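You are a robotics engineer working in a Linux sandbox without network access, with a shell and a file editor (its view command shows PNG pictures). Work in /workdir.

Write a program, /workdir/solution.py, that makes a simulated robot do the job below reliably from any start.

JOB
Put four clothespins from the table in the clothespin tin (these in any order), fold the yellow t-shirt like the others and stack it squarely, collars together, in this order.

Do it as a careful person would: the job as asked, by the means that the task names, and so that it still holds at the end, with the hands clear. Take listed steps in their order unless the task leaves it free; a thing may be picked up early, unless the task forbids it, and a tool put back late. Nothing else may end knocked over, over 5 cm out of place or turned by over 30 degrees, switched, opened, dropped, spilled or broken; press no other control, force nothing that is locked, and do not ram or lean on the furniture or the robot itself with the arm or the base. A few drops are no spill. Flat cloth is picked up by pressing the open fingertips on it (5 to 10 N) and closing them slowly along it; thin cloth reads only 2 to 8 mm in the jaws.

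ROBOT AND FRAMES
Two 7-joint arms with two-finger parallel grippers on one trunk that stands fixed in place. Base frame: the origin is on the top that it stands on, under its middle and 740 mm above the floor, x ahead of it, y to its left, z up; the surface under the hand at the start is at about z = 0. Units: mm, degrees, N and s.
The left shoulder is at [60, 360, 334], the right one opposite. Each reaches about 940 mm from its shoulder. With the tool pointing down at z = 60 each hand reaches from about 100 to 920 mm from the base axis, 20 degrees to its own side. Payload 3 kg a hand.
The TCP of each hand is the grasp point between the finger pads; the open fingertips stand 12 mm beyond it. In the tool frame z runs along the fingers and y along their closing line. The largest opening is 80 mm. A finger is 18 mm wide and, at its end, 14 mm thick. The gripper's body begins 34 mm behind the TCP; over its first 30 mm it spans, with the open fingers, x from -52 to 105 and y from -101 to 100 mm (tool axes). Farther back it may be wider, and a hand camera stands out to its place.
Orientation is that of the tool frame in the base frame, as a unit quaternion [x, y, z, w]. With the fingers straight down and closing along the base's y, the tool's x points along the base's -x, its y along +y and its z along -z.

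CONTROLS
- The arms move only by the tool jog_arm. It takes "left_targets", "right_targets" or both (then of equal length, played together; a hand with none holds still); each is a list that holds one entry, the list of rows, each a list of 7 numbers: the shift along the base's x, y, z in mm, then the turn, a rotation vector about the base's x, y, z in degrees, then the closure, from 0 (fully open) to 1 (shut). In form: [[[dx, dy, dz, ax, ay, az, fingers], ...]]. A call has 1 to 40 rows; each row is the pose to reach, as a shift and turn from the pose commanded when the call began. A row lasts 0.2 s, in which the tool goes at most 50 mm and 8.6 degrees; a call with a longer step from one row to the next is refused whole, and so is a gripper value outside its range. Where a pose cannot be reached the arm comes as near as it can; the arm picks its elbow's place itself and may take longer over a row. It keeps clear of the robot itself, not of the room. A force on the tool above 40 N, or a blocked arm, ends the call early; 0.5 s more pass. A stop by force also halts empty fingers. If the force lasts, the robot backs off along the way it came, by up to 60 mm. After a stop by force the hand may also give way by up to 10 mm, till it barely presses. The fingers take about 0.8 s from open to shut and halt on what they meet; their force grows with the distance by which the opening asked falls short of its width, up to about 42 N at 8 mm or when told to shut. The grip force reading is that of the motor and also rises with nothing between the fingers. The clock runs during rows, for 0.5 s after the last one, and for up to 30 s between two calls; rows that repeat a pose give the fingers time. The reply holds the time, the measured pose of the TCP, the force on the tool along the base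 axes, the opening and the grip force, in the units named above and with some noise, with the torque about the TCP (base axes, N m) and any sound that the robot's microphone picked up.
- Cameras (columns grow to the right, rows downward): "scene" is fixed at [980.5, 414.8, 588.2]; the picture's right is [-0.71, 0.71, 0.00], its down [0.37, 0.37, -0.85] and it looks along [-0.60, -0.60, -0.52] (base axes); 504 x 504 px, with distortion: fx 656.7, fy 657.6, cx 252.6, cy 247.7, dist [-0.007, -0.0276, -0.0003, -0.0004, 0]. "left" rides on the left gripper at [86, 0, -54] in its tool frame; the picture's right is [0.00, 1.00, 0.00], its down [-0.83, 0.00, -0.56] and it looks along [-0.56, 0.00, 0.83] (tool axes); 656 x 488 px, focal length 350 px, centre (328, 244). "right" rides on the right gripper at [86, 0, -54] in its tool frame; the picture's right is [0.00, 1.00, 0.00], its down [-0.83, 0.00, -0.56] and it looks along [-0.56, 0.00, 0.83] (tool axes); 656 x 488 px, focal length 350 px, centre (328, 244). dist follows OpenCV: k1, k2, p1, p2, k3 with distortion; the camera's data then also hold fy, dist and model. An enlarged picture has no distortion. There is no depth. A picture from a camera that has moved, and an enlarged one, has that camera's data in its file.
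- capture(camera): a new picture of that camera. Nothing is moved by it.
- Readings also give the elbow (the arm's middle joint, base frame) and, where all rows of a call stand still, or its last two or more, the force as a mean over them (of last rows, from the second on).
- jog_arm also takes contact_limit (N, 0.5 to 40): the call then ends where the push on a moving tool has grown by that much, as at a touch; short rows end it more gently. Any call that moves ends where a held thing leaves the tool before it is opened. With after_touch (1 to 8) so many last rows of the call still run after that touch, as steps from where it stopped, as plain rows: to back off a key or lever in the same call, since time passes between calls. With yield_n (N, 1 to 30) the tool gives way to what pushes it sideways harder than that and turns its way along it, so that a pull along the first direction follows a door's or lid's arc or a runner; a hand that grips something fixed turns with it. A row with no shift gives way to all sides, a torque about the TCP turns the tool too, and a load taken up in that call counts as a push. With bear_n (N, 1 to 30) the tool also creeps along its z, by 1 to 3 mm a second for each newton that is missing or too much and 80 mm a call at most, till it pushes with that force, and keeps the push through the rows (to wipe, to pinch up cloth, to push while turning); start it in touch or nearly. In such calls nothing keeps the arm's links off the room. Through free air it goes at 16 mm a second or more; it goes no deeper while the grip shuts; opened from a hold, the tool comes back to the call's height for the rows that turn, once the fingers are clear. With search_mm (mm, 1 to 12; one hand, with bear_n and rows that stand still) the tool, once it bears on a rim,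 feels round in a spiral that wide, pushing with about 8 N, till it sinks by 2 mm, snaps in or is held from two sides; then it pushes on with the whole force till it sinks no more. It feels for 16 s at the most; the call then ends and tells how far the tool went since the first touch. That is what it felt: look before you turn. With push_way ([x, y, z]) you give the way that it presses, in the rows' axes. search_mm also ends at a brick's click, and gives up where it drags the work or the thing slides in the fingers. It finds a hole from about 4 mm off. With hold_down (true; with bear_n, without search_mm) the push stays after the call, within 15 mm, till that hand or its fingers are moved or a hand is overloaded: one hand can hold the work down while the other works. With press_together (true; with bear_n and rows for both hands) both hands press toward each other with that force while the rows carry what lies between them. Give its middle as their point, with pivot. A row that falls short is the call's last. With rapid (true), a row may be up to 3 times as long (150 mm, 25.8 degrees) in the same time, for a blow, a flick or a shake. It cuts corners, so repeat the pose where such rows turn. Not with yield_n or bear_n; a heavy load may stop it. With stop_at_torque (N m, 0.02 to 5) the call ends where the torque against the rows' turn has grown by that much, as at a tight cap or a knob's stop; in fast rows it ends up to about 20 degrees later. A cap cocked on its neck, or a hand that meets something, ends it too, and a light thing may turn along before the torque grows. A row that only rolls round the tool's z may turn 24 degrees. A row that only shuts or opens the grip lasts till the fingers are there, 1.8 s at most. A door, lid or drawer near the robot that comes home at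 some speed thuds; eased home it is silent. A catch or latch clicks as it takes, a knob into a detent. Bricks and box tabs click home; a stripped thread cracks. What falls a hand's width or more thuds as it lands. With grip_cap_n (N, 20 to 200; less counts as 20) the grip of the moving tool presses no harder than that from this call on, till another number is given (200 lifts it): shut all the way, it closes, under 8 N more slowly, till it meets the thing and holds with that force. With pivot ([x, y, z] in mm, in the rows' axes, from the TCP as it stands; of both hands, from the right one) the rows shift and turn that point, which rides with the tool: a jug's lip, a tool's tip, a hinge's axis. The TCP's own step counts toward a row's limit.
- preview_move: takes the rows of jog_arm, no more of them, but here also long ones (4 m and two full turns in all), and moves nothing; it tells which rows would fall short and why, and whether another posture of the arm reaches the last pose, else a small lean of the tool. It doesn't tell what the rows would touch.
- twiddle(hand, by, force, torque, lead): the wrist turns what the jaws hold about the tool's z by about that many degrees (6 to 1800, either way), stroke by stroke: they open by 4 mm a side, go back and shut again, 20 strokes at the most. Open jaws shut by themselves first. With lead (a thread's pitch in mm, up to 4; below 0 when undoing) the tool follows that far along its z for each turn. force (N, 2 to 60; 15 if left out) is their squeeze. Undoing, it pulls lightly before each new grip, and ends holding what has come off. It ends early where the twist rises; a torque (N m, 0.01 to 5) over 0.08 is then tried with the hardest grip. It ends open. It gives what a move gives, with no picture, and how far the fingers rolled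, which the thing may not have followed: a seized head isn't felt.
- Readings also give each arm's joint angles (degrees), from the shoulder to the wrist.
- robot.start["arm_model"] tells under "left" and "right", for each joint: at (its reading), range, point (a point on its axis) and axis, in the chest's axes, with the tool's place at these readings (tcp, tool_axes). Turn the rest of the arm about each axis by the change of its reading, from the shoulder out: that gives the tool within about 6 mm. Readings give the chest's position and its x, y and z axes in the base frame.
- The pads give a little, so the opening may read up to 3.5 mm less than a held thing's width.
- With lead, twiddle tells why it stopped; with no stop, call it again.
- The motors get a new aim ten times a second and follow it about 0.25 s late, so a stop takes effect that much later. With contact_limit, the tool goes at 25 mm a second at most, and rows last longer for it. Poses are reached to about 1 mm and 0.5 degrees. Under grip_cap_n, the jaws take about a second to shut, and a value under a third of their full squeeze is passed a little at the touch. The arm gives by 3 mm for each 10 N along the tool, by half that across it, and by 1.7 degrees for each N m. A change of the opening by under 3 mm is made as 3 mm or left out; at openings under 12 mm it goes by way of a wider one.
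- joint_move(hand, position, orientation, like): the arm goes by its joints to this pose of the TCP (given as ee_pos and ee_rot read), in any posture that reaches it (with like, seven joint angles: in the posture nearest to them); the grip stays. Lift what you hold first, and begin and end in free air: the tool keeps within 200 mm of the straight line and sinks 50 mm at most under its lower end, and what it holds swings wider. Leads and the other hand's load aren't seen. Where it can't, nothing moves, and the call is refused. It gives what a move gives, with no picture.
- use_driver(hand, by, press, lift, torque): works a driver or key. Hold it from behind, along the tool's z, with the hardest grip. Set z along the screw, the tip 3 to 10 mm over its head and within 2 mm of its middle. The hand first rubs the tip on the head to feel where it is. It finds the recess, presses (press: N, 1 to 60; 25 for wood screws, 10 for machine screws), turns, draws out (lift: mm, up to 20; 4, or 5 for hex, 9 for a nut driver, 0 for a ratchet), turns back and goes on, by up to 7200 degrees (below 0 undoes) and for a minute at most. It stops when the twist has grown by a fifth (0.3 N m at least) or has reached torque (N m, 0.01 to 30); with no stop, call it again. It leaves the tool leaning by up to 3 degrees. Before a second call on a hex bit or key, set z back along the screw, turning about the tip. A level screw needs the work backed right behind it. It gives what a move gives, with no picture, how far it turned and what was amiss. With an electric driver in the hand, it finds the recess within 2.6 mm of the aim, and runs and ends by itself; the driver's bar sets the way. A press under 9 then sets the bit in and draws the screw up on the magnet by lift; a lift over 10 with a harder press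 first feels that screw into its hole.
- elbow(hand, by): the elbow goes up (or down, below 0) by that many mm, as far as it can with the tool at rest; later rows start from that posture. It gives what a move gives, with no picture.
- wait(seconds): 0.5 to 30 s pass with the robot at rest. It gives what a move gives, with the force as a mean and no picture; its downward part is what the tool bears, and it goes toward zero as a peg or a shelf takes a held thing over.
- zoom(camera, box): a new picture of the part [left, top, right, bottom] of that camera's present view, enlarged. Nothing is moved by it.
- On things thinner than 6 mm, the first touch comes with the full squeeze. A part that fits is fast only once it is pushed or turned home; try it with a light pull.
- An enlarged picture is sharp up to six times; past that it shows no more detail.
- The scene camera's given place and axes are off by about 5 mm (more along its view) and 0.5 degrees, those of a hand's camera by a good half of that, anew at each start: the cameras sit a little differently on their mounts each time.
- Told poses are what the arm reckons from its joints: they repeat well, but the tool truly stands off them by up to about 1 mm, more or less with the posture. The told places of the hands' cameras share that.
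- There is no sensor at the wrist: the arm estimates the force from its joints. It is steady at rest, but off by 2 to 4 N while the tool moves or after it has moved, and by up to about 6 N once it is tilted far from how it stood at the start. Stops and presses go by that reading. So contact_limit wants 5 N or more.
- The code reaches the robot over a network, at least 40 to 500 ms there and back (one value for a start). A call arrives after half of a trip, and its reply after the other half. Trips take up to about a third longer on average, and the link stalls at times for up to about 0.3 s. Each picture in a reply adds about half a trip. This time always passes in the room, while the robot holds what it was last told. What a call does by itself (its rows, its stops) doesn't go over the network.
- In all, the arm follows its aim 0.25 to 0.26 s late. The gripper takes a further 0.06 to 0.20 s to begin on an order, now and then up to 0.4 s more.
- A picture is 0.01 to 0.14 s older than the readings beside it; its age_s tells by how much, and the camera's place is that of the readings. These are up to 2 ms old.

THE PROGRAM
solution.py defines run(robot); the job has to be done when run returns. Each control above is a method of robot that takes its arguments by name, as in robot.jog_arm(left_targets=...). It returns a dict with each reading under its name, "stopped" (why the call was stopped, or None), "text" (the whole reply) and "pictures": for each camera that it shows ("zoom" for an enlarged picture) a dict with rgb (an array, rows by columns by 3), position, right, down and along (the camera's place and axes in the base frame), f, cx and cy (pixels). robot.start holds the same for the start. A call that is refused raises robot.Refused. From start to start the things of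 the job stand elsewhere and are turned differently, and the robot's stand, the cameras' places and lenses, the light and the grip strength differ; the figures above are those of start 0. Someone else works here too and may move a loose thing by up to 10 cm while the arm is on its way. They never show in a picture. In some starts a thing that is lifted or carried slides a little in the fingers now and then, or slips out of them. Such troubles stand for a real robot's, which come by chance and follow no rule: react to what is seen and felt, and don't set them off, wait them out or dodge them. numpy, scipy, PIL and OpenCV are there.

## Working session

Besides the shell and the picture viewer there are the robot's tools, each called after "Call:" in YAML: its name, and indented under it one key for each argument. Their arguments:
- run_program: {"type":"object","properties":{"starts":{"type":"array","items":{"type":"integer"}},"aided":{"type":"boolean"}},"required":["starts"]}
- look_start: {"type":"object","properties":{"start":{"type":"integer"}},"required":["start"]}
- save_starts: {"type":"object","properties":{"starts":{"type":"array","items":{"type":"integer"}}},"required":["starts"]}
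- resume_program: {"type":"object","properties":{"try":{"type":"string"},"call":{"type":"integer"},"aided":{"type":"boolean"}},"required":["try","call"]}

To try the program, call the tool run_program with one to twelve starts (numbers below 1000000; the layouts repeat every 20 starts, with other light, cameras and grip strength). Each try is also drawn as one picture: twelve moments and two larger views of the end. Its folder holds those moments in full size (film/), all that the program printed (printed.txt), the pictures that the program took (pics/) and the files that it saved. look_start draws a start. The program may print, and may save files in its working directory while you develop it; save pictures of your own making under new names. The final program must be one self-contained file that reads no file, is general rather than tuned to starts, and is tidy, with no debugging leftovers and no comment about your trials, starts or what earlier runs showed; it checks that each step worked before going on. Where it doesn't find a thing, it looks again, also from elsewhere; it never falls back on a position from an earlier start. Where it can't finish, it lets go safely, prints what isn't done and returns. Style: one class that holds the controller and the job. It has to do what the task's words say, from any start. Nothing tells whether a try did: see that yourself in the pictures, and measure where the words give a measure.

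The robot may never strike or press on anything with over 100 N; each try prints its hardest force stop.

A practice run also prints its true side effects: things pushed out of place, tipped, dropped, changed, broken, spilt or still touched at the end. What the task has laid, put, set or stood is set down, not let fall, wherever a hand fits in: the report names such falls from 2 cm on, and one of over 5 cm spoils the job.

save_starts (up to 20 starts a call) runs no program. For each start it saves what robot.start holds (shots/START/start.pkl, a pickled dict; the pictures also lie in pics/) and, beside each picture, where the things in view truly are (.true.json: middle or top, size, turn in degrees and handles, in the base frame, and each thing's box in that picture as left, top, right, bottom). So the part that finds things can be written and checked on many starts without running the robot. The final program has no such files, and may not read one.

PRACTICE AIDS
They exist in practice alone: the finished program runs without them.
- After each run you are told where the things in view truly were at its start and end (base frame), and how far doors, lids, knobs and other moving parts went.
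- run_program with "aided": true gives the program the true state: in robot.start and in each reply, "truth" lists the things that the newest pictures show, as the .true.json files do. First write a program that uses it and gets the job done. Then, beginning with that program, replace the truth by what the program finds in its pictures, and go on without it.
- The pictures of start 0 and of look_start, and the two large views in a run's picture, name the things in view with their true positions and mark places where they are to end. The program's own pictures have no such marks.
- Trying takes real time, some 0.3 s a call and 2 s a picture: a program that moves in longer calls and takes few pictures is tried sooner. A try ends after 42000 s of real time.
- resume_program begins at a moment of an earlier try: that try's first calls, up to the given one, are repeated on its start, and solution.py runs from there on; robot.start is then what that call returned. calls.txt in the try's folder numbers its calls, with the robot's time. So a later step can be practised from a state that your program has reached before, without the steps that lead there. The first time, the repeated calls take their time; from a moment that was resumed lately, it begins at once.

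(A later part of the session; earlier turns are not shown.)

```bash
cd /workdir; ls; ls dev; wc -l dev/job.py solution.py
```

```text
__pycache__
dev
pics
runs
shots
solution.py
start0
__pycache__
act.py
arm.py
cloth.py
exp0.py
exp1.py
exp10.py
exp11.py
exp12.py
exp13.py
exp14.py
exp15.py
exp16.py
exp2.py
exp3.py
exp4.py
exp5.py
exp6.py
exp7.py
exp8.py
exp9.py
fake.py
jit.py
job.py
job_v1.py
job_v3.py
job_v4.py
job_v5.py
job_v6.py
lib.py
mk16.sh
mont.py
realpics.py
runfake.py
sheet.py
sheet2.py
show.py
solution_run013.py
solution_run017.py
tail.py
  1050 dev/job.py
  1116 solution.py
  2166 total
```

```bash
cd /workdir; sed -n 1,420p dev/job.py
```

```text
"""Put the clothespins in their tin, then fold the yellow t-shirt and stack it on the pile.

Lengths are in mm and angles in degrees, in the base frame.  A hand's yaw is the heading from
its camera to its fingers; the fingers close across that heading.
"""
import cv2
import numpy as np
from scipy.interpolate import CubicHermiteSpline
from scipy.spatial.transform import Rotation

SIDE = {'left': 1, 'right': -1}
OTHER = {'left': 'right', 'right': 'left'}
SHOULDER = np.array([60.0, 360.0, 333.0])
CAMERA = np.array([86.0, 0.0, -54.0])
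FINGER_ROW = 330                        # below this row a hand camera shows the fingers
TIP = 12                                # height of the TCP when the fingertips touch the table
TABLE = (130, 724, -404, 780)           # the part of the table top to work on: x and y limits
PIN = (106, 16)
TIN = (150, 85)
TIN_HEIGHT = 50
TIN_PARK = np.array([365.0, -347.0])    # where the tin waits while the shirt needs the table
PILE = (229, 189)
PILE_HEIGHT = 42
STRIP = (432, 174)                      # the shirt with its sides folded in; it widens on the pile
PATIENCE = 1200                         # seconds after which the folding is not begun anew
REST_JOINTS = (0, -17, 0, 143, 0, 52, -60)
# Half of the flat shirt's outline, as (way from the hem, way from the middle line).
SHIRT = np.array([(0, 159), (250, 157), (233, 192), (313, 244), (387, 138), (427, 54), (410, 0)])


class Housework:
    """The controller of both arms and the job they do."""

    def __init__(self, robot):
        self.robot = robot
        self.now = robot.start
        self.aim = {hand: dict(self.present(hand), opening=80.0) for hand in SIDE}
        self.symmetry = {hand: self.finger_symmetry(robot.start['pictures'][hand]) for hand in SIDE}
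        self.errors = RuntimeError, robot.Refused
        self.tin = self.tin_home = None     # these are frames: a middle and a heading
        self.pile = self.pile_home = None
        self.pile_under_shirt = None        # the pile's frame as seen from the shirt that hides it

    # ------------------------------------------------------------------ geometry

    @staticmethod
    def way(heading):
        """The unit vector in the table's plane with this heading."""
        return np.array([np.cos(np.radians(heading)), np.sin(np.radians(heading))])

    @staticmethod
    def heading(vector):
        return np.degrees(np.arctan2(vector[1], vector[0]))

    @staticmethod
    def nearest(angle, to, period=180):
        """The angle, give or take whole periods, that lies nearest to another."""
        return to + (angle - to + period / 2) % period - period / 2

    @staticmethod
    def upright(yaw, pitch=0):
        """Fingers down; a positive pitch swings them toward the camera's side."""
        return Rotation.from_euler('ZY', [yaw, pitch + 180], degrees=True)

    def orientation(self, hand, at, yaw, pitch):
        """The tool's orientation; with no pitch given it leans as little as its reach needs."""
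        if pitch is not None:
            return self.upright(yaw, pitch)
        out = np.array(at[:2]) - SHOULDER[:2] * (1, SIDE[hand])
        leans = np.radians(sorted(range(-50, 70), key=abs))
        wrist_out = np.linalg.norm(out) - 207 * np.sin(leans) - 88 * np.cos(leans)
        wrist_up = at[2] + 207 * np.cos(leans) - 88 * np.sin(leans) - SHOULDER[2]
        span = np.hypot(wrist_out, wrist_up)
        lean = leans[np.argmax((wrist_out > 170) & (span > 215) & (span < 675))]
        axis = np.array([out[1], -out[0], 0]) / np.linalg.norm(out)
        return Rotation.from_rotvec(axis * lean) * self.upright(yaw)

    # ------------------------------------------------------------------ moving

    def place(self, hand):
        return np.array(self.now[hand + '_ee_pos'], float)

    def turn(self, hand):
        return Rotation.from_quat(self.now[hand + '_ee_rot'])

    def width(self, hand):
        return self.now[hand + '_grip_width']

    def present(self, hand):
        """The aim that keeps a hand where it is."""
        facing = self.heading(self.turn(hand).apply([0, 1, 0])) - 90
        return dict(at=self.place(hand), yaw=self.nearest(facing, -60 * SIDE[hand], 360), pitch=None)

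    def jog(self, rows, **options):
        """Play rows for one hand or both; tells whether the call ran to its end."""
        targets = {hand + '_targets': [np.asarray(r, float).tolist()] for hand, r in rows.items()}
        self.now = self.robot.jog_arm(**targets, **options)
        return not self.now['stopped']

    def plan(self, legs, step):
        """The poses and openings, row by row, that lead each hand through the legs."""
        hands = [hand for hand in SIDE if any(hand in leg for leg in legs)]
        track = {hand: [(self.place(hand), self.turn(hand), self.aim[hand]['opening'])]
                 for hand in hands}
        for leg in legs:
            spans, count = {}, 1
            for hand in hands:
                aim = self.aim[hand]
                at, turn, opening = track[hand][-1]
                swing = np.radians([0, 0, leg.get(hand, {}).get('yaw', aim['yaw']) - aim['yaw']])
                aim.update(leg.get(hand, {}))
                shift = tilt = np.zeros(3)
                if {'at', 'yaw', 'pitch'} & set(leg.get(hand, ())):
                    goal = self.orientation(hand, aim['at'], aim['yaw'], aim['pitch'])
                    shift = aim['at'] - at
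                    tilt = (goal * (Rotation.from_rotvec(swing) * turn).inv()).as_rotvec()
                spans[hand] = shift, swing, tilt, aim['opening'] - opening
                spin = np.degrees(np.linalg.norm(swing + tilt))
                count = max(count, int(max(np.linalg.norm(shift) / step, spin / 8.1)) + 1)
            for hand, (shift, swing, tilt, widen) in spans.items():
                at, turn, opening = track[hand][-1]
                track[hand] += [(at + shift * t,
                                 Rotation.from_rotvec(tilt * t) * Rotation.from_rotvec(swing * t) * turn,
                                 opening + widen * t) for t in np.arange(1, count + 1) / count]
        return track

    def move(self, *legs, step=46, **options):
        """Go through legs, each {hand: changes to its aim}; tells whether no touch ended it.

        Only a move with a contact limit may be stopped.  Any other stop, and falling short
        of the goal, is an error.
        """
        track = self.plan(legs, step)
        while len(next(iter(track.values()))) > 1:
            rows = {hand: np.array([[*(at - start), *(turn * facing.inv()).as_rotvec(degrees=True),
                                     np.clip(1 - opening / 80, 0, 1)] for at, turn, opening in rest[:40]])
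                    for hand, ((start, facing, _), *rest) in track.items()}
            count = min(np.cumprod(np.linalg.norm(r[:, 3:6], axis=1) < 170).sum() for r in rows.values())
            track = {hand: poses[count:] for hand, poses in track.items()}
            ended = self.jog({hand: r[:count] for hand, r in rows.items()}, **options)
            if not ended or any(np.linalg.norm(self.place(hand) - poses[0][0]) > 20
                                for hand, poses in track.items()):
                for hand in track:
                    self.aim[hand].update(self.present(hand), pitch=self.aim[hand]['pitch'])
                if not ended and 'contact_limit' in options:
                    return False
                raise RuntimeError('a move fell short: %s' % self.now['stopped'])
        return True

    def above(self, hand, height, **changes):
        """An aim straight over the hand's present one."""
        return dict(at=(*self.aim[hand]['at'][:2], height), **changes)

    def camera_at(self, at, pitch=30):
        """An aim that puts the hand's camera at a place; at pitch 30 it looks straight down."""
        return dict(at=at - self.upright(0, pitch).apply(CAMERA), yaw=0, pitch=pitch)

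    @staticmethod
    def aside(hand, yaw=60):
        """An aim out of the other hand's way and out of its view."""
        return dict(at=(480, 380 * SIDE[hand], 270), yaw=-yaw * SIDE[hand], pitch=None)

    def withdraw(self, *hands):
        """Take hands out to their own sides, and set right an elbow that has swung over."""
        hands = [hand for hand in hands if np.linalg.norm(self.place(hand) - self.aside(hand)['at']) > 5]
        if hands:
            self.move({hand: self.aside(hand) for hand in hands})
        for hand in hands:
            if abs(self.now[hand + '_joint angles'][2]) > 25:
                self.now = self.robot.joint_move(hand=hand, position=self.now[hand + '_ee_pos'],
                                                 orientation=self.now[hand + '_ee_rot'],
                                                 like=list(REST_JOINTS))

    def let_go(self):
        """Set down whatever the hands hold and take them clear."""
        for hand in SIDE:
            self.aim[hand].update(self.present(hand))
        holding = [hand for hand in SIDE if self.aim[hand]['opening'] == 0 and self.width(hand) > 0.5]
        if holding:
            far, _, high = np.max([self.place(hand) for hand in holding], 0)
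            if high > 150:
                self.move({hand: dict(at=self.place(hand) + (min(0, 540 - far), 0, 0)) for hand in holding})
                self.move({hand: self.above(hand, min(90, self.place(hand)[2])) for hand in holding})
            self.move({hand: self.above(hand, TIP + 10) for hand in holding}, contact_limit=12)
            self.move({hand: self.above(hand, self.place(hand)[2] + 4) for hand in holding},
                      {hand: dict(opening=24) for hand in holding})
        self.move({hand: self.above(hand, max(self.place(hand)[2], 130)) for hand in SIDE})
        self.withdraw(*SIDE)

    # ------------------------------------------------------------------ seeing

    @staticmethod
    def finger_symmetry(picture):
        """How well the fingers match their mirror image, when that is shifted by -40 to 40 pixels."""
        grey = np.log(cv2.GaussianBlur(picture['rgb'], (0, 0), 1.2).mean(2) + 10)
        edges = np.clip(cv2.Sobel(grey, -1, 1, 0)[345:430], -0.5, 0.5)
        return np.array([-(edges * np.roll(edges[:, ::-1], shift, 1)).sum() for shift in range(-40, 41)])

    def look(self, hand):
        """A new picture, with the camera's place set right by where the fingers' middle shows."""
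        picture = dict(self.robot.capture(camera=hand)['pictures'][hand])
        self.symmetry[hand] += self.finger_symmetry(picture)
        offset = (self.symmetry[hand].argmax() - 41) / 2 * 105 / picture['f']
        picture['position'] = picture['position'] - picture['right'] * offset
        return picture

    @staticmethod
    def from_above(picture, height, area=TABLE, cell=2):
        """The picture on a level plane: log colours, which cells it shows, and their places."""
        grid = np.stack(np.meshgrid(np.arange(area[0], area[1], cell),
                                    np.arange(area[2], area[3], cell), indexing='ij'), -1)
        rays = np.dstack([grid, np.full(grid.shape[:2], height)]) - picture['position']
        depth = np.maximum(rays @ picture['along'], 1)
        column = (picture['cx'] + picture['f'] * (rays @ picture['right']) / depth).astype('f4')
        row = (picture['cy'] + picture['f'] * (rays @ picture['down']) / depth).astype('f4')
        seen = (column > 1) & (column < picture['rgb'].shape[1] - 2) & (row > 1) & (row < FINGER_ROW)
        rgb = cv2.remap(cv2.GaussianBlur(picture['rgb'], (0, 0), 0.7), column, row, cv2.INTER_LINEAR)
        seen &= (grid[..., 0] < TABLE[1] + 12 + height) & (grid[..., 1] > TABLE[2] - 8)
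        return np.log(rgb.astype('f4') + 6), seen, grid.astype(float)

    @staticmethod
    def tints(colours, seen):
        """How much redder and how much less blue than the table's wood each cell is."""
        red, warm = colours[..., 0] - colours[..., 1], colours[..., 1] - colours[..., 2]
        wood = seen & (red > 0.08) & (red < 0.55) & (warm - red < 0.25)
        if not wood.any():
            return red - 0.25, warm - 0.3
        return red - np.median(red[wood]), warm - np.median(warm[wood])

    def yellow(self, colours, seen):
        """Which cells are yellow; where the light is glaring, a pale yellow counts."""
        red, warm = self.tints(colours, seen)
        green = np.exp(colours[..., 1])
        return ((warm - red > np.where(green > 250, 0.1, 0.22)) & ((warm > 0.12) | (green > 215))
                & (red > -0.45) & (green > 24) & seen)

    def find_boxes(self, field, grid, size, rim, headings):
        """Rate each cell as the middle of a rectangle that is set inside its rim and clear outside."""
        cell = grid[1, 0, 0] - grid[0, 0, 0]
        reach = int((np.hypot(*size) / 2 + rim + 6) / cell)
        offsets = np.dstack(np.mgrid[-reach:reach + 1, -reach:reach + 1]) * cell
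        scores = []
        for heading in headings:
            outside = np.maximum(abs(offsets @ self.way(heading)) - size[0] / 2,
                                 abs(offsets @ self.way(heading + 90)) - size[1] / 2)
            inner, outer = (np.clip((rim / 2 - abs(outside - middle)) / cell + 0.5, 0, 1)
                            for middle in (-rim / 2, rim / 2 + 1))
            kernel = (inner / inner.sum() - outer / outer.sum()).astype('f4')
            scores.append(cv2.filter2D(field.astype('f4'), -1, kernel,
                                       borderType=cv2.BORDER_CONSTANT))
        return np.max(scores, 0), np.asarray(headings)[np.argmax(scores, 0)]

    def find_box(self, field, grid, size, rim, least):
        """The middle and heading of the best such rectangle, or None if it rates too low."""
        headings = np.arange(0, 180, 4.0)
        for _ in range(2):
            score, heading = self.find_boxes(field, grid, size, rim, headings)
            best = np.unravel_index(score.argmax(), score.shape)
            headings = heading[best] + np.arange(-3, 4.0)
        return (grid[best], heading[best]) if score[best] > least else None

    def within(self, grid, box, size, margin):
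        """Which places lie in a rectangle, given by its middle and heading, or near it."""
        offsets = grid - box[0]
        return ((abs(offsets @ self.way(box[1])) < size[0] / 2 + margin)
                & (abs(offsets @ self.way(box[1] + 90)) < size[1] / 2 + margin))

    @staticmethod
    def around(middle, reach):
        return middle[0] - reach, middle[0] + reach, middle[1] - reach, middle[1] + reach

    def find_tin(self, picture, area=(200, 730, -420, 200), cell=2):
        """The tin stands where both its foot and its rim would show red in the picture."""
        red = []
        for height in (2, TIN_HEIGHT):
            colours, seen, grid = self.from_above(picture, height, area, cell)
            mask = np.uint8((self.tints(colours, seen)[0] > 0.25) & seen)
            for outline in cv2.findContours(mask, cv2.RETR_EXTERNAL, cv2.CHAIN_APPROX_SIMPLE)[0]:
                cv2.fillConvexPoly(mask, cv2.convexHull(outline), 1)
            red.append(np.where(seen, mask, np.nan))
        tin = self.find_box(np.nan_to_num(np.fmin(*red), nan=0.5), grid, TIN, 6, 0.42)
        return tin and (tin[0], self.nearest(tin[1], self.tin[1] if self.tin else 90))

    def find_pins(self, picture, near=None):
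        """The middle and heading of each clothespin outside the tin, or of those near a given one.

        From close by the hand's shadow may lie on a pin, where only its tint tells it from the wood.
        """
        area, cell = (self.around(near[0], 90), 1) if near else (TABLE, 2)
        headings = near[1] + np.arange(-10, 11, 2.0) if near else np.arange(-45, 135, 4.0)
        colours, seen, grid = self.from_above(picture, PIN[1] * 0.7, area, cell)
        levels = np.uint8(colours * 45)
        levels[~seen] = np.median(levels[seen], 0)
        wood = (cv2.medianBlur(levels, 80 // cell + 1) + 0.5) / 45
        lift = colours - wood
        light = lift[..., 1] + lift[..., 2]
        headroom = np.clip(0.6 * (np.log(261) - wood[..., 1:]).sum(2), 0.12, 0.5)
        pale = np.minimum(light, 3 * (light - 2 * lift[..., 0])) / headroom
        if near:
            pale = np.maximum(pale, (lift[..., 1] - lift[..., 0] - 0.04) / 0.08)
        score, heading = self.find_boxes(np.clip(pale, 0, 1) * seen, grid, PIN, 8, headings)
        score[self.within(grid, self.tin, TIN, 5)] = 0
        score[cv2.erode(np.uint8(seen), np.ones((30 // cell,) * 2)) == 0] = 0
        heap = np.uint8(self.largest_patch(self.yellow(colours, seen)))
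        heap = cv2.erode(heap, np.ones((40 // cell,) * 2))
        score[cv2.dilate(heap, np.ones((60 // cell,) * 2)) > 0] = 0
        pins = []
        while score.max() > (0.4 if near else 0.5):
            best = np.unravel_index(score.argmax(), score.shape)
            pins.append((grid[best], heading[best]))
            score[self.within(grid, pins[-1], (160, 0), 14)] = 0
        return [pin for pin in pins if not near or self.within(pin[0], near, (70, 28), 0)]

    @staticmethod
    def largest_patch(mask):
        """The largest connected part of a mask, with its holes filled."""
        mask = cv2.morphologyEx(np.uint8(mask), cv2.MORPH_CLOSE, np.ones((5, 5)))
        mask = cv2.morphologyEx(mask, cv2.MORPH_OPEN, np.ones((3, 3)))
        outlines = cv2.findContours(mask, cv2.RETR_EXTERNAL, cv2.CHAIN_APPROX_NONE)[0]
        mask[:] = 0
        if outlines:
            cv2.drawContours(mask, [max(outlines, key=cv2.contourArea)], 0, 1, cv2.FILLED)
        return mask > 0

    def find_shirt(self, picture, height=5):
        """The places that the yellow shirt covers, and whether its red print shows."""
        colours, seen, grid = self.from_above(picture, height, (130, 800, -420, 780))
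        red, warm = self.tints(colours, seen)
        ink = (red - warm > 0.22) & (red > 0.05) & seen & ~self.within(grid, self.tin, TIN, 45)
        mask = self.largest_patch(self.yellow(colours, seen) | ink)
        if mask.sum() < 1500:
            raise RuntimeError('the yellow shirt is not in view')
        return grid[mask], (mask & ink).sum() > 110

    def local(self, places, frame):
        """Places as (along, across) in a frame that is given by its origin and heading."""
        return (places - frame[0]) @ np.array([self.way(frame[1]), self.way(frame[1] + 90)]).T

    def world(self, frame, along, across):
        return frame[0] + along * self.way(frame[1]) + across * self.way(frame[1] + 90)

    def rectangle(self, places, toward):
        """The tightest rectangle round places, headed within 45 degrees of a heading; its size."""
        middle, _, angle = cv2.minAreaRect(np.float32(places))
        frame = np.array(middle), self.nearest(angle, toward, 90)
        return frame, np.ptp(self.local(places, frame), axis=0)

    def find_blue(self, picture):
        """The places where the pile's blue shirt shows."""
        colours, seen, grid = self.from_above(picture, PILE_HEIGHT - 8, (200, 800, -200, 780))
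        return grid[self.largest_patch((colours[..., 2] - colours[..., 0] > 0.15) & seen)]

    def find_pile(self, picture):
        """The blue shirt's middle and the heading of its collar, where its outline is notched."""
        blue = self.find_blue(picture)
        if len(blue) * 4 < 0.7 * PILE[0] * PILE[1]:
            return None
        frame, size = self.rectangle(blue, 0)
        frame = frame[0], frame[1] + 90 * (size[1] > size[0])
        along = self.local(blue, frame)[:, 0]
        collar_ahead = (along > along.max() - 16).sum() < (along < along.min() + 16).sum()
        return frame[0], self.nearest(frame[1] + 180 * (not collar_ahead), 180, 360)

    def find_hem(self, cloth):
        """Match the hem, the sides and the start of the sleeves to the cloth's outline.

        Gives the hem's middle with the heading to the collar, and a rating that is near 1
        where all of them show.
        """
        cell, reach = 5, 78
        corner = cloth.mean(0) - cell * 70
        mask = np.zeros((140, 140), 'u1')
        mask[tuple(np.clip(np.rint((cloth - corner) / cell).astype(int), 0, 139).T)] = 1
        depth = sum(cv2.distanceTransform(side, cv2.DIST_L2, 3) for side in (mask, 1 - mask))
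        on_rim = np.exp(-(depth * cell / 14) ** 2)
        offsets = np.dstack(np.mgrid[-reach:reach + 1, -reach:reach + 1]) * cell

        def mean(field, weights):
            return cv2.filter2D(np.float32(field), -1, np.float32(weights / weights.sum()),
                                borderType=cv2.BORDER_CONSTANT)

        def rate(heading):
            along, across = np.moveaxis(self.local(offsets, (0, heading)), -1, 0)
            out = np.maximum(-along, abs(across) - SHIRT[1, 1])
            sleeves = (abs(out - 35) < 25) & (abs(along - 290) < 58)
            score = (mean(on_rim, (abs(out) < 3) * np.clip(1 - along / 240, 0, 1))
                     + mean(mask, (out < -15) & (along < 240)) - 1
                     - np.sqrt(abs(mean(mask, (abs(out - 42) < 28) & (along < 190))))
                     + sum(np.minimum(mean(mask, sleeves & (across * side > 0)), 0.12)
                           for side in (1, -1)))
            return score.max(), heading, corner + cell * np.array(divmod(score.argmax(), 140))

        rough = max(map(rate, range(0, 360, 6)))[1]
        score, heading, middle = max(map(rate, rough + np.arange(-3, 4)))
        return (middle, self.nearest(heading, 0, 360)), score

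    @staticmethod
    def edge(flat, at):
        """How far places reach in their first coordinate, near a value of their second."""
        return flat[abs(flat[:, 1] - at) < 6, 0].max(initial=-999)

    def flaws(self, cloth, frame):
        """By how much the spread shirt's length, sides and shoulders miss the flat outline."""
        flat = self.local(cloth, frame)
        top = [self.edge(flat, across) - np.interp(abs(across), *SHIRT[:2:-1].T[::-1])
               for across in range(-120, 121, 10)]
        sides = [self.edge(flat[:, ::-1] * (side, 1), along) - SHIRT[1, 1]
                 for along in range(30, 171, 20) for side in (1, -1)]
        return -np.median(top), np.abs(sides).max(), np.abs(top - np.median(top)).max()

    def middle_line(self, cloth, frame):
        """The frame that leads from the middle of the spread shirt's hem to that of its collar."""
        flat = self.local(cloth, frame)
        across = np.arange(-120, 121, 4)
        top = np.array([self.edge(flat, at) for at in across])

        def misfit(shift):
            rest = top - np.interp(abs(across - shift), *SHIRT[:2:-1].T[::-1])
            return np.abs(rest - np.polyval(np.polyfit(across, rest, 1), across)).mean()
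```

```bash
cd /workdir; sed -n 420,760p dev/job.py
```

```text
        hem = self.world(frame, 0, flat[abs(flat[:, 0] - 40) < 20, 1].mean())
        collar = self.world(frame, SHIRT[-1, 0], min(range(-36, 37, 2), key=misfit))
        return hem, self.heading(collar - hem)

    # ------------------------------------------------------------------ clothespins

    def survey_pins(self):
        """Look down with the right hand, from elsewhere if need be; finds the tin and the pins."""
        for view in ((510, -150, 500), (450, -220, 570), (520, -20, 570)):
            self.move({'right': self.camera_at(view, 24), 'left': self.aside('left')})
            picture = self.look('right')
            tin = self.find_tin(picture)
            if tin:
                self.tin = tin
                return self.find_pins(picture)
        raise RuntimeError('the tin is not in view')

    def best_grip(self, pin, pins):
        """How much room the other pins leave the fingers at a pin, and how far from its middle."""
        along = np.linspace(-0.5, 0.5, 15)[:, None] * PIN[0]
        others = [other[0] + along * self.way(other[1]) for other in pins if other is not pin]

        def room(shift):
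            return min([np.linalg.norm(other - self.world(pin, shift, across), axis=1).min()
                        for other in others for across in (21, -21)] + [28])

        return max((room(shift) - abs(shift) / 8, shift) for shift in range(-28, 29, 7))

    def lower(self, hand, height):
        """Go down gently to a height; tells whether nothing was in the way."""
        for _ in range(2):
            self.move({hand: self.above(hand, height)}, contact_limit=12)
            if self.place(hand)[2] < height + 4:
                return True
            self.move({hand: self.above(hand, self.place(hand)[2] + 4)})
        return False

    def take_pin(self, pin, shift):
        """Pick up a pin after a close look at it; tells whether it is in the fingers.

        A finger that comes down on another pin draws that one aside.
        """
        self.move({'right': dict(at=(*pin[0], 105), yaw=pin[1], pitch=0, opening=28)})
        found = self.find_pins(self.look('right'), pin)
        if not found:
            return False
        spot = self.world(found[0], shift, 0)
        self.move({'right': dict(at=(*spot, 70), yaw=found[0][1])})
        if not self.within(spot, self.tin, TIN, 60):
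            self.move({'right': self.above('right', 34)})
        if self.lower('right', TIP + 6):
            self.move({'right': dict(opening=0)}, grip_cap_n=200)
            if 10 < self.width('right') < 21:
                return True
        elif self.place('right')[2] < TIP + 2 * PIN[1]:
            self.move({'right': self.above('right', self.place('right')[2] - 5)},
                      {'right': dict(opening=64)})
        self.move({'right': dict(opening=max(28, self.aim['right']['opening']))},
                  {'right': self.above('right', 90)})
        return False

    def hover_at_tin(self, along, across, **changes):
        """Bring the right hand over the tin, this far from its middle, checking where it is."""
        def over(along, height):
            return {'right': dict(at=(*self.world(self.tin, along, across), height),
                                  yaw=self.tin[1], pitch=0, **changes)}

        for _ in range(3):
            self.move({'right': self.above('right', max(self.place('right')[2], 90))}, over(-8, 125))
            tin = self.find_tin(self.look('right'), self.around(self.tin[0], 130), 1)
            if tin and np.linalg.norm(tin[0] - self.tin[0]) < 20:
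                self.tin = tin
                self.move(over(along, 76))
                return
            self.survey_pins()
        raise RuntimeError('the tin is not where it was seen')

    def put_pin(self, shift, count):
        """Set the held pin down in the tin, beside or on those that are there already."""
        self.hover_at_tin(shift, 9 if count % 2 else -9)
        if self.width('right') < 10:
            raise RuntimeError('a clothespin slipped out')
        self.lower('right', (35, 35, 40, 49)[min(count, 3)])
        if self.place('right')[2] > 64:
            raise RuntimeError('a clothespin did not go into the tin')
        self.move({'right': dict(opening=22)}, {'right': self.above('right', 100)})

    def fill_tin(self):
        """Put the pins in the tin, until a look from above shows none outside it."""
        pins, missed, placed = [], [], 0
        for _ in range(24):
            try:
                pins = pins or self.survey_pins()
                if not pins and placed < 4:
                    self.move({'right': self.camera_at((560, -60, 540), 24)})
                    pins = self.find_pins(self.look('right'))
                misses = [sum(np.linalg.norm(pin[0] - at) < 15 for at in missed) for pin in pins]
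                if min(misses, default=3) > 2:
                    break
                rooms, shifts = np.transpose([self.best_grip(pin, pins) for pin in pins])
                by_tin = self.within(np.array([pin[0] for pin in pins]), self.tin, TIN, 40)
                best = np.argmax(rooms - 50 * by_tin - 100 * np.array(misses))
                pin, shift = pins.pop(best), shifts[best]
                if by_tin[best] and not self.tin_home:
                    self.slide_tin(TIN_PARK, 0)
                    pins = []
                elif self.take_pin(pin, shift):
                    self.put_pin(shift, placed)
                    placed += 1
                else:
                    missed.append(pin[0])
                    pins = []
            except self.errors as trouble:
                print('Clothespins:', trouble)
                self.let_go()
                pins = []
        if placed < 4 and pins:
            raise RuntimeError('a clothespin could not be picked up')
        if placed < 4:
            print('Only %d clothespins were seen to go into the tin, and no other is in view.' % placed)

    def slide_tin(self, middle, heading):
        """Slide the tin by its long wall to a place and heading, and check that it is there."""
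        wall = 2 - TIN[1] / 2

        def carry(at, yaw, inland=0):
            at = np.array([at[0], max(at[1], TABLE[2] + inland)])
            return {'right': dict(at=(*self.world((at, yaw), 0, wall), 50), yaw=yaw)}

        for _ in range(4):
            self.hover_at_tin(0, wall, opening=24)
            self.tin_home = self.tin_home or self.tin
            if self.lower('right', 50):
                self.move({'right': dict(opening=0)})
                self.move(carry(*self.tin, 105), carry(middle, heading, 105), carry(middle, heading),
                          {'right': dict(opening=22)}, step=30)
                self.tin = middle, heading
            self.move({'right': self.above('right', 110)},
                      {'right': self.camera_at((max(middle[0], 400) + 30, middle[1] + 30, 360), 24)})
            tin = self.find_tin(self.look('right'))
            if tin:
                self.tin = tin
            else:
                self.survey_pins()
            if np.linalg.norm(self.tin[0] - middle) < 15 and abs(self.tin[1] - heading) < 10:
                return
        raise RuntimeError('the tin could not be moved')

    # ------------------------------------------------------------------ the pile

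    def look_at_pile(self):
        """Find the pile anew: by its blue shirt, or by the yellow one once that lies on it."""
        near = self.pile[0] if self.pile else np.array([530, 520])
        self.withdraw('right')
        for shift, height in (((0, 0), 480), ((-30, -90), 570), ((-30, 90), 570)):
            over = np.clip(near - (20, 0), (450, 70), (565, 600)) + shift
            self.move({'left': self.camera_at((*over, height), 16)})
            picture = self.look('left')
            if self.pile_under_shirt:
                offset, turn = self.pile_under_shirt
                top = self.rectangle(self.find_shirt(picture, PILE_HEIGHT + 15)[0], self.pile[1])[0]
                pile = self.world(top, *offset), top[1] + turn
            else:
                pile = self.find_pile(picture)
            if pile:
                self.pile = pile
                return
        raise RuntimeError('the pile is not in view')

    def push_pile(self, middle, heading):
        """Push the bottom shirt's side with open fingers, steering it toward a place and heading.

        A push from the right begins with the right hand, and then ends where that hand's reach does.
        """
        start, facing = self.pile
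        turn = 90 * np.sign(self.local(middle, self.pile)[1])
        length = np.linalg.norm(middle - start)
        curve = CubicHermiteSpline([0, 1], [start, middle],
                                   [length * self.way(end + turn) for end in (facing, heading)])
        hand = 'right' if start[1] < min(middle[1], 190) else 'left'
        shares = [share for share in np.linspace(0, 1, int(length / 20) + 2)
                  if hand == 'left' or curve(share)[1] < 250]

        def behind(share, gap=0, height=19):
            push = self.heading(curve(share, 1))
            at = curve(share) - (PILE[1] / 2 + 12 + gap) * self.way(push)
            return {hand: dict(at=(*at, height), yaw=self.nearest(push + 180, 0, 360),
                               pitch=30, opening=80)}

        self.withdraw(OTHER[hand])
        self.move(behind(0, 40, 190), behind(0, 40, 80), behind(0, 40, 50))
        if not self.move(behind(0, 40), behind(0, 15), contact_limit=15):
            raise RuntimeError('something lies in the way beside the pile')
        for _ in range(5):
            free = self.move(*map(behind, shares), contact_limit=15)
            ways = [behind(share)[hand]['at'] - self.place(hand) for share in shares]
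            shares = shares[np.linalg.norm(ways, axis=1).argmin():]
            self.move(behind(shares[0], 25))
            if free:
                break
        self.move(behind(shares[0], 25, 190))
        self.pile = curve(shares[0]), self.nearest(self.heading(curve(shares[0], 1)) - turn, 180, 360)
        self.look_at_pile()

    def move_pile(self, middle, heading):
        """Push the pile sideways until it is seen to stand near enough to a place and heading."""
        self.look_at_pile()
        self.pile_home = self.pile_home or self.pile
        for _ in range(6):
            along, across = self.local(self.pile[0], (middle, heading))
            if abs(along) < 24 and abs(across) < 18 and abs(self.pile[1] - heading) < 12:
                return
            if abs(across) > max(18, abs(along) * (1 if abs(across) > 150 else 2)):
                self.push_pile(middle, heading)
            else:
                self.push_pile(self.world(self.pile, 0, np.copysign(170, self.pile[0][1] - 300)), self.pile[1])
        raise RuntimeError('the pile could not be moved')

    # ------------------------------------------------------------------ handling cloth

    def look_down(self, view, pitch):
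        """Clear the hands away and take a picture from a place over the table."""
        self.withdraw(*SIDE)
        self.move({'left': self.camera_at(view, pitch)})
        return self.look('left')

    def overview(self, height=5, view=(480, 70, 590)):
        return self.find_shirt(self.look_down(view, 24), height)

    def tip(self, cloth, heading, inset=20):
        """A spot just inside the cloth's farthest point along a heading."""
        reach = cloth @ self.way(heading)
        ends = cloth[reach > reach.max() - 3]
        end = ends[np.linalg.norm(ends - ends.mean(0), axis=1).argmin()]
        inward = self.heading(cloth[np.linalg.norm(cloth - end, axis=1) < 45].mean(0) - end)
        return end + inset * self.way(inward)

    def check_hold(self, *hands):
        if min(map(self.width, hands)) < 0.8:
            raise RuntimeError('the cloth is not in the fingers')

    def pinch(self, spots, height=0, opening=36, toward=None):
        """Pinch up cloth at {hand: (place, yaw, pitch)}; tells whether every hand holds some.

        With a direction given, the finger on that side stands still and the other one gathers;
        else they gather in turns.  A bent arm presses stiffly, so it is set in touch beforehand.
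        """
        def over(height, apart=0, least=0):
            return {hand: dict(at=(max(at[0], least), at[1] + apart * SIDE[hand], height), yaw=yaw,
                               pitch=pitch, opening=opening) for hand, (at, yaw, pitch) in spots.items()}

        def row(hand, count, gap):
            shift = (self.way(spots[hand][1] + 90) * 2.5 * (count % 2) if toward is None
                     else toward * (opening - max(gap, 5)) / 2 + 0.2 * (count % 2))
            return *shift, 0, 0, 0, 0, 1 - gap / 80

        if any(self.within(at, self.tin, TIN, 50) for at, _, _ in spots.values()):
            raise RuntimeError('that part of the shirt lies too near the tin')
        legs = [over(height + TIP + above) for above in (73, 46, 27, 8)]
        if len(spots) == 2 and min(self.place(hand)[2] for hand in SIDE) > 200:
            legs.insert(0, over(200, max(0, 280 + spots['right'][0][1] - spots['left'][0][1]), 440))
        self.move(*legs)
        bent = [hand for hand in spots if self.now[hand + '_joint angles'][3] > 138
                and self.now[hand + '_wrist_force'][2] < 3]
        if bent and not height:
            self.move({hand: self.above(hand, TIP + 3) for hand in bent})
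        gaps = [opening] * (5 if height else 2) + [*np.linspace(opening, 12, 5), 0]
        if not self.jog({hand: [row(hand, *each) for each in enumerate(gaps)] for hand in spots}, bear_n=8):
            self.jog({hand: [(0, 0, -1.5, 0, 0, 0, 1)] * 2 for hand in spots})
        for hand in spots:
            self.aim[hand].update(at=self.place(hand), opening=0)
        if all(1.75 < self.width(hand) < 15 for hand in spots):
            return True
        self.release(*spots)
        return False

    def release(self, *hands, stroke=np.zeros(2)):
        """Open the fingers and lift them off the cloth, first stroking down what they gathered."""
        self.move({hand: dict(opening=34) for hand in hands},
                  *({hand: dict(at=np.add(self.aim[hand]['at'], shift)) for hand in hands}
                    for shift in ((*stroke, 8), (0, 0, 85))))

    def pinch_pair(self, left, right, **how):
        """Pinch a spot with each hand, the fingers closing across the line between them.

        A hand leans to reach far, to keep its camera off the tin, or to let the other arm over it.
        """
        heading = self.nearest(self.heading(left - right), 90, 360)
        spots = {}
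        for hand, at, other in (('left', left, right), ('right', right, left)):
            reach = np.linalg.norm(at - SHOULDER[:2] * (1, SIDE[hand]))
            pitch = np.interp(reach, (765, 800), (0, 12))
            if self.within(at, self.tin, TIN, 120):
                pitch = 14
            elif other[0] - at[0] > 150:
                pitch = -12
            spots[hand] = at, heading - 90 - 90 * SIDE[hand], pitch
        return self.pinch(spots, **how)

    def take(self, one, other, slant=None):
        """Pinch two spots, the left hand the one that lies farther along a slant.

        With no slant given, where one spot lies behind the other the arm from across takes it.
        """
        slant = slant or (-0.3 * np.sign(one[1] + other[1]), 1)
        left, right = (one, other) if (one - other) @ slant > 0 else (other, one)
        if not self.pinch_pair(left, right):
            raise RuntimeError('the fingers missed the cloth')

    def held_line(self):
        """The middle between the hands, their distance, and the heading from right to left."""
        left, right = self.place('left')[:2], self.place('right')[:2]
        return ((left + right) / 2, np.linalg.norm(left - right),
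                self.nearest(self.heading(left - right), 90, 360))

    def pair(self, span, x, y, height, heading=90):
        """An aim for both hands with their cameras outward."""
        return {hand: dict(at=(*((x, y) + side * span / 2 * self.way(heading)), height),
                           yaw=heading - 90 - 90 * side, pitch=None) for hand, side in SIDE.items()}

    def hang(self, height, longest):
        """Lift what both hands hold until it hangs across the robot's front, and pull it taut."""
        middle, span, heading = self.held_line()
        poses = np.linspace((*middle, 60, heading), (450, 0, height, 90), 4)[1:]
        self.move({hand: self.above(hand, 60) for hand in SIDE},
                  *(self.pair(span, *pose) for pose in poses))
        if longest > span + 10:
            taut = not self.move(self.pair(longest, 450, 0, height), contact_limit=5)
            span = self.held_line()[1] - 15 if taut else longest
        self.check_hold(*SIDE)
        return span

    def lay(self, span, *path):
        """Take what both hands hold through poses (x, y, height, heading) and let it go."""
        self.move(*(self.pair(span, *pose) for pose in path))
        self.release(*SIDE)

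    # ------------------------------------------------------------------ spreading the shirt

    def lay_strip(self, hand):
```

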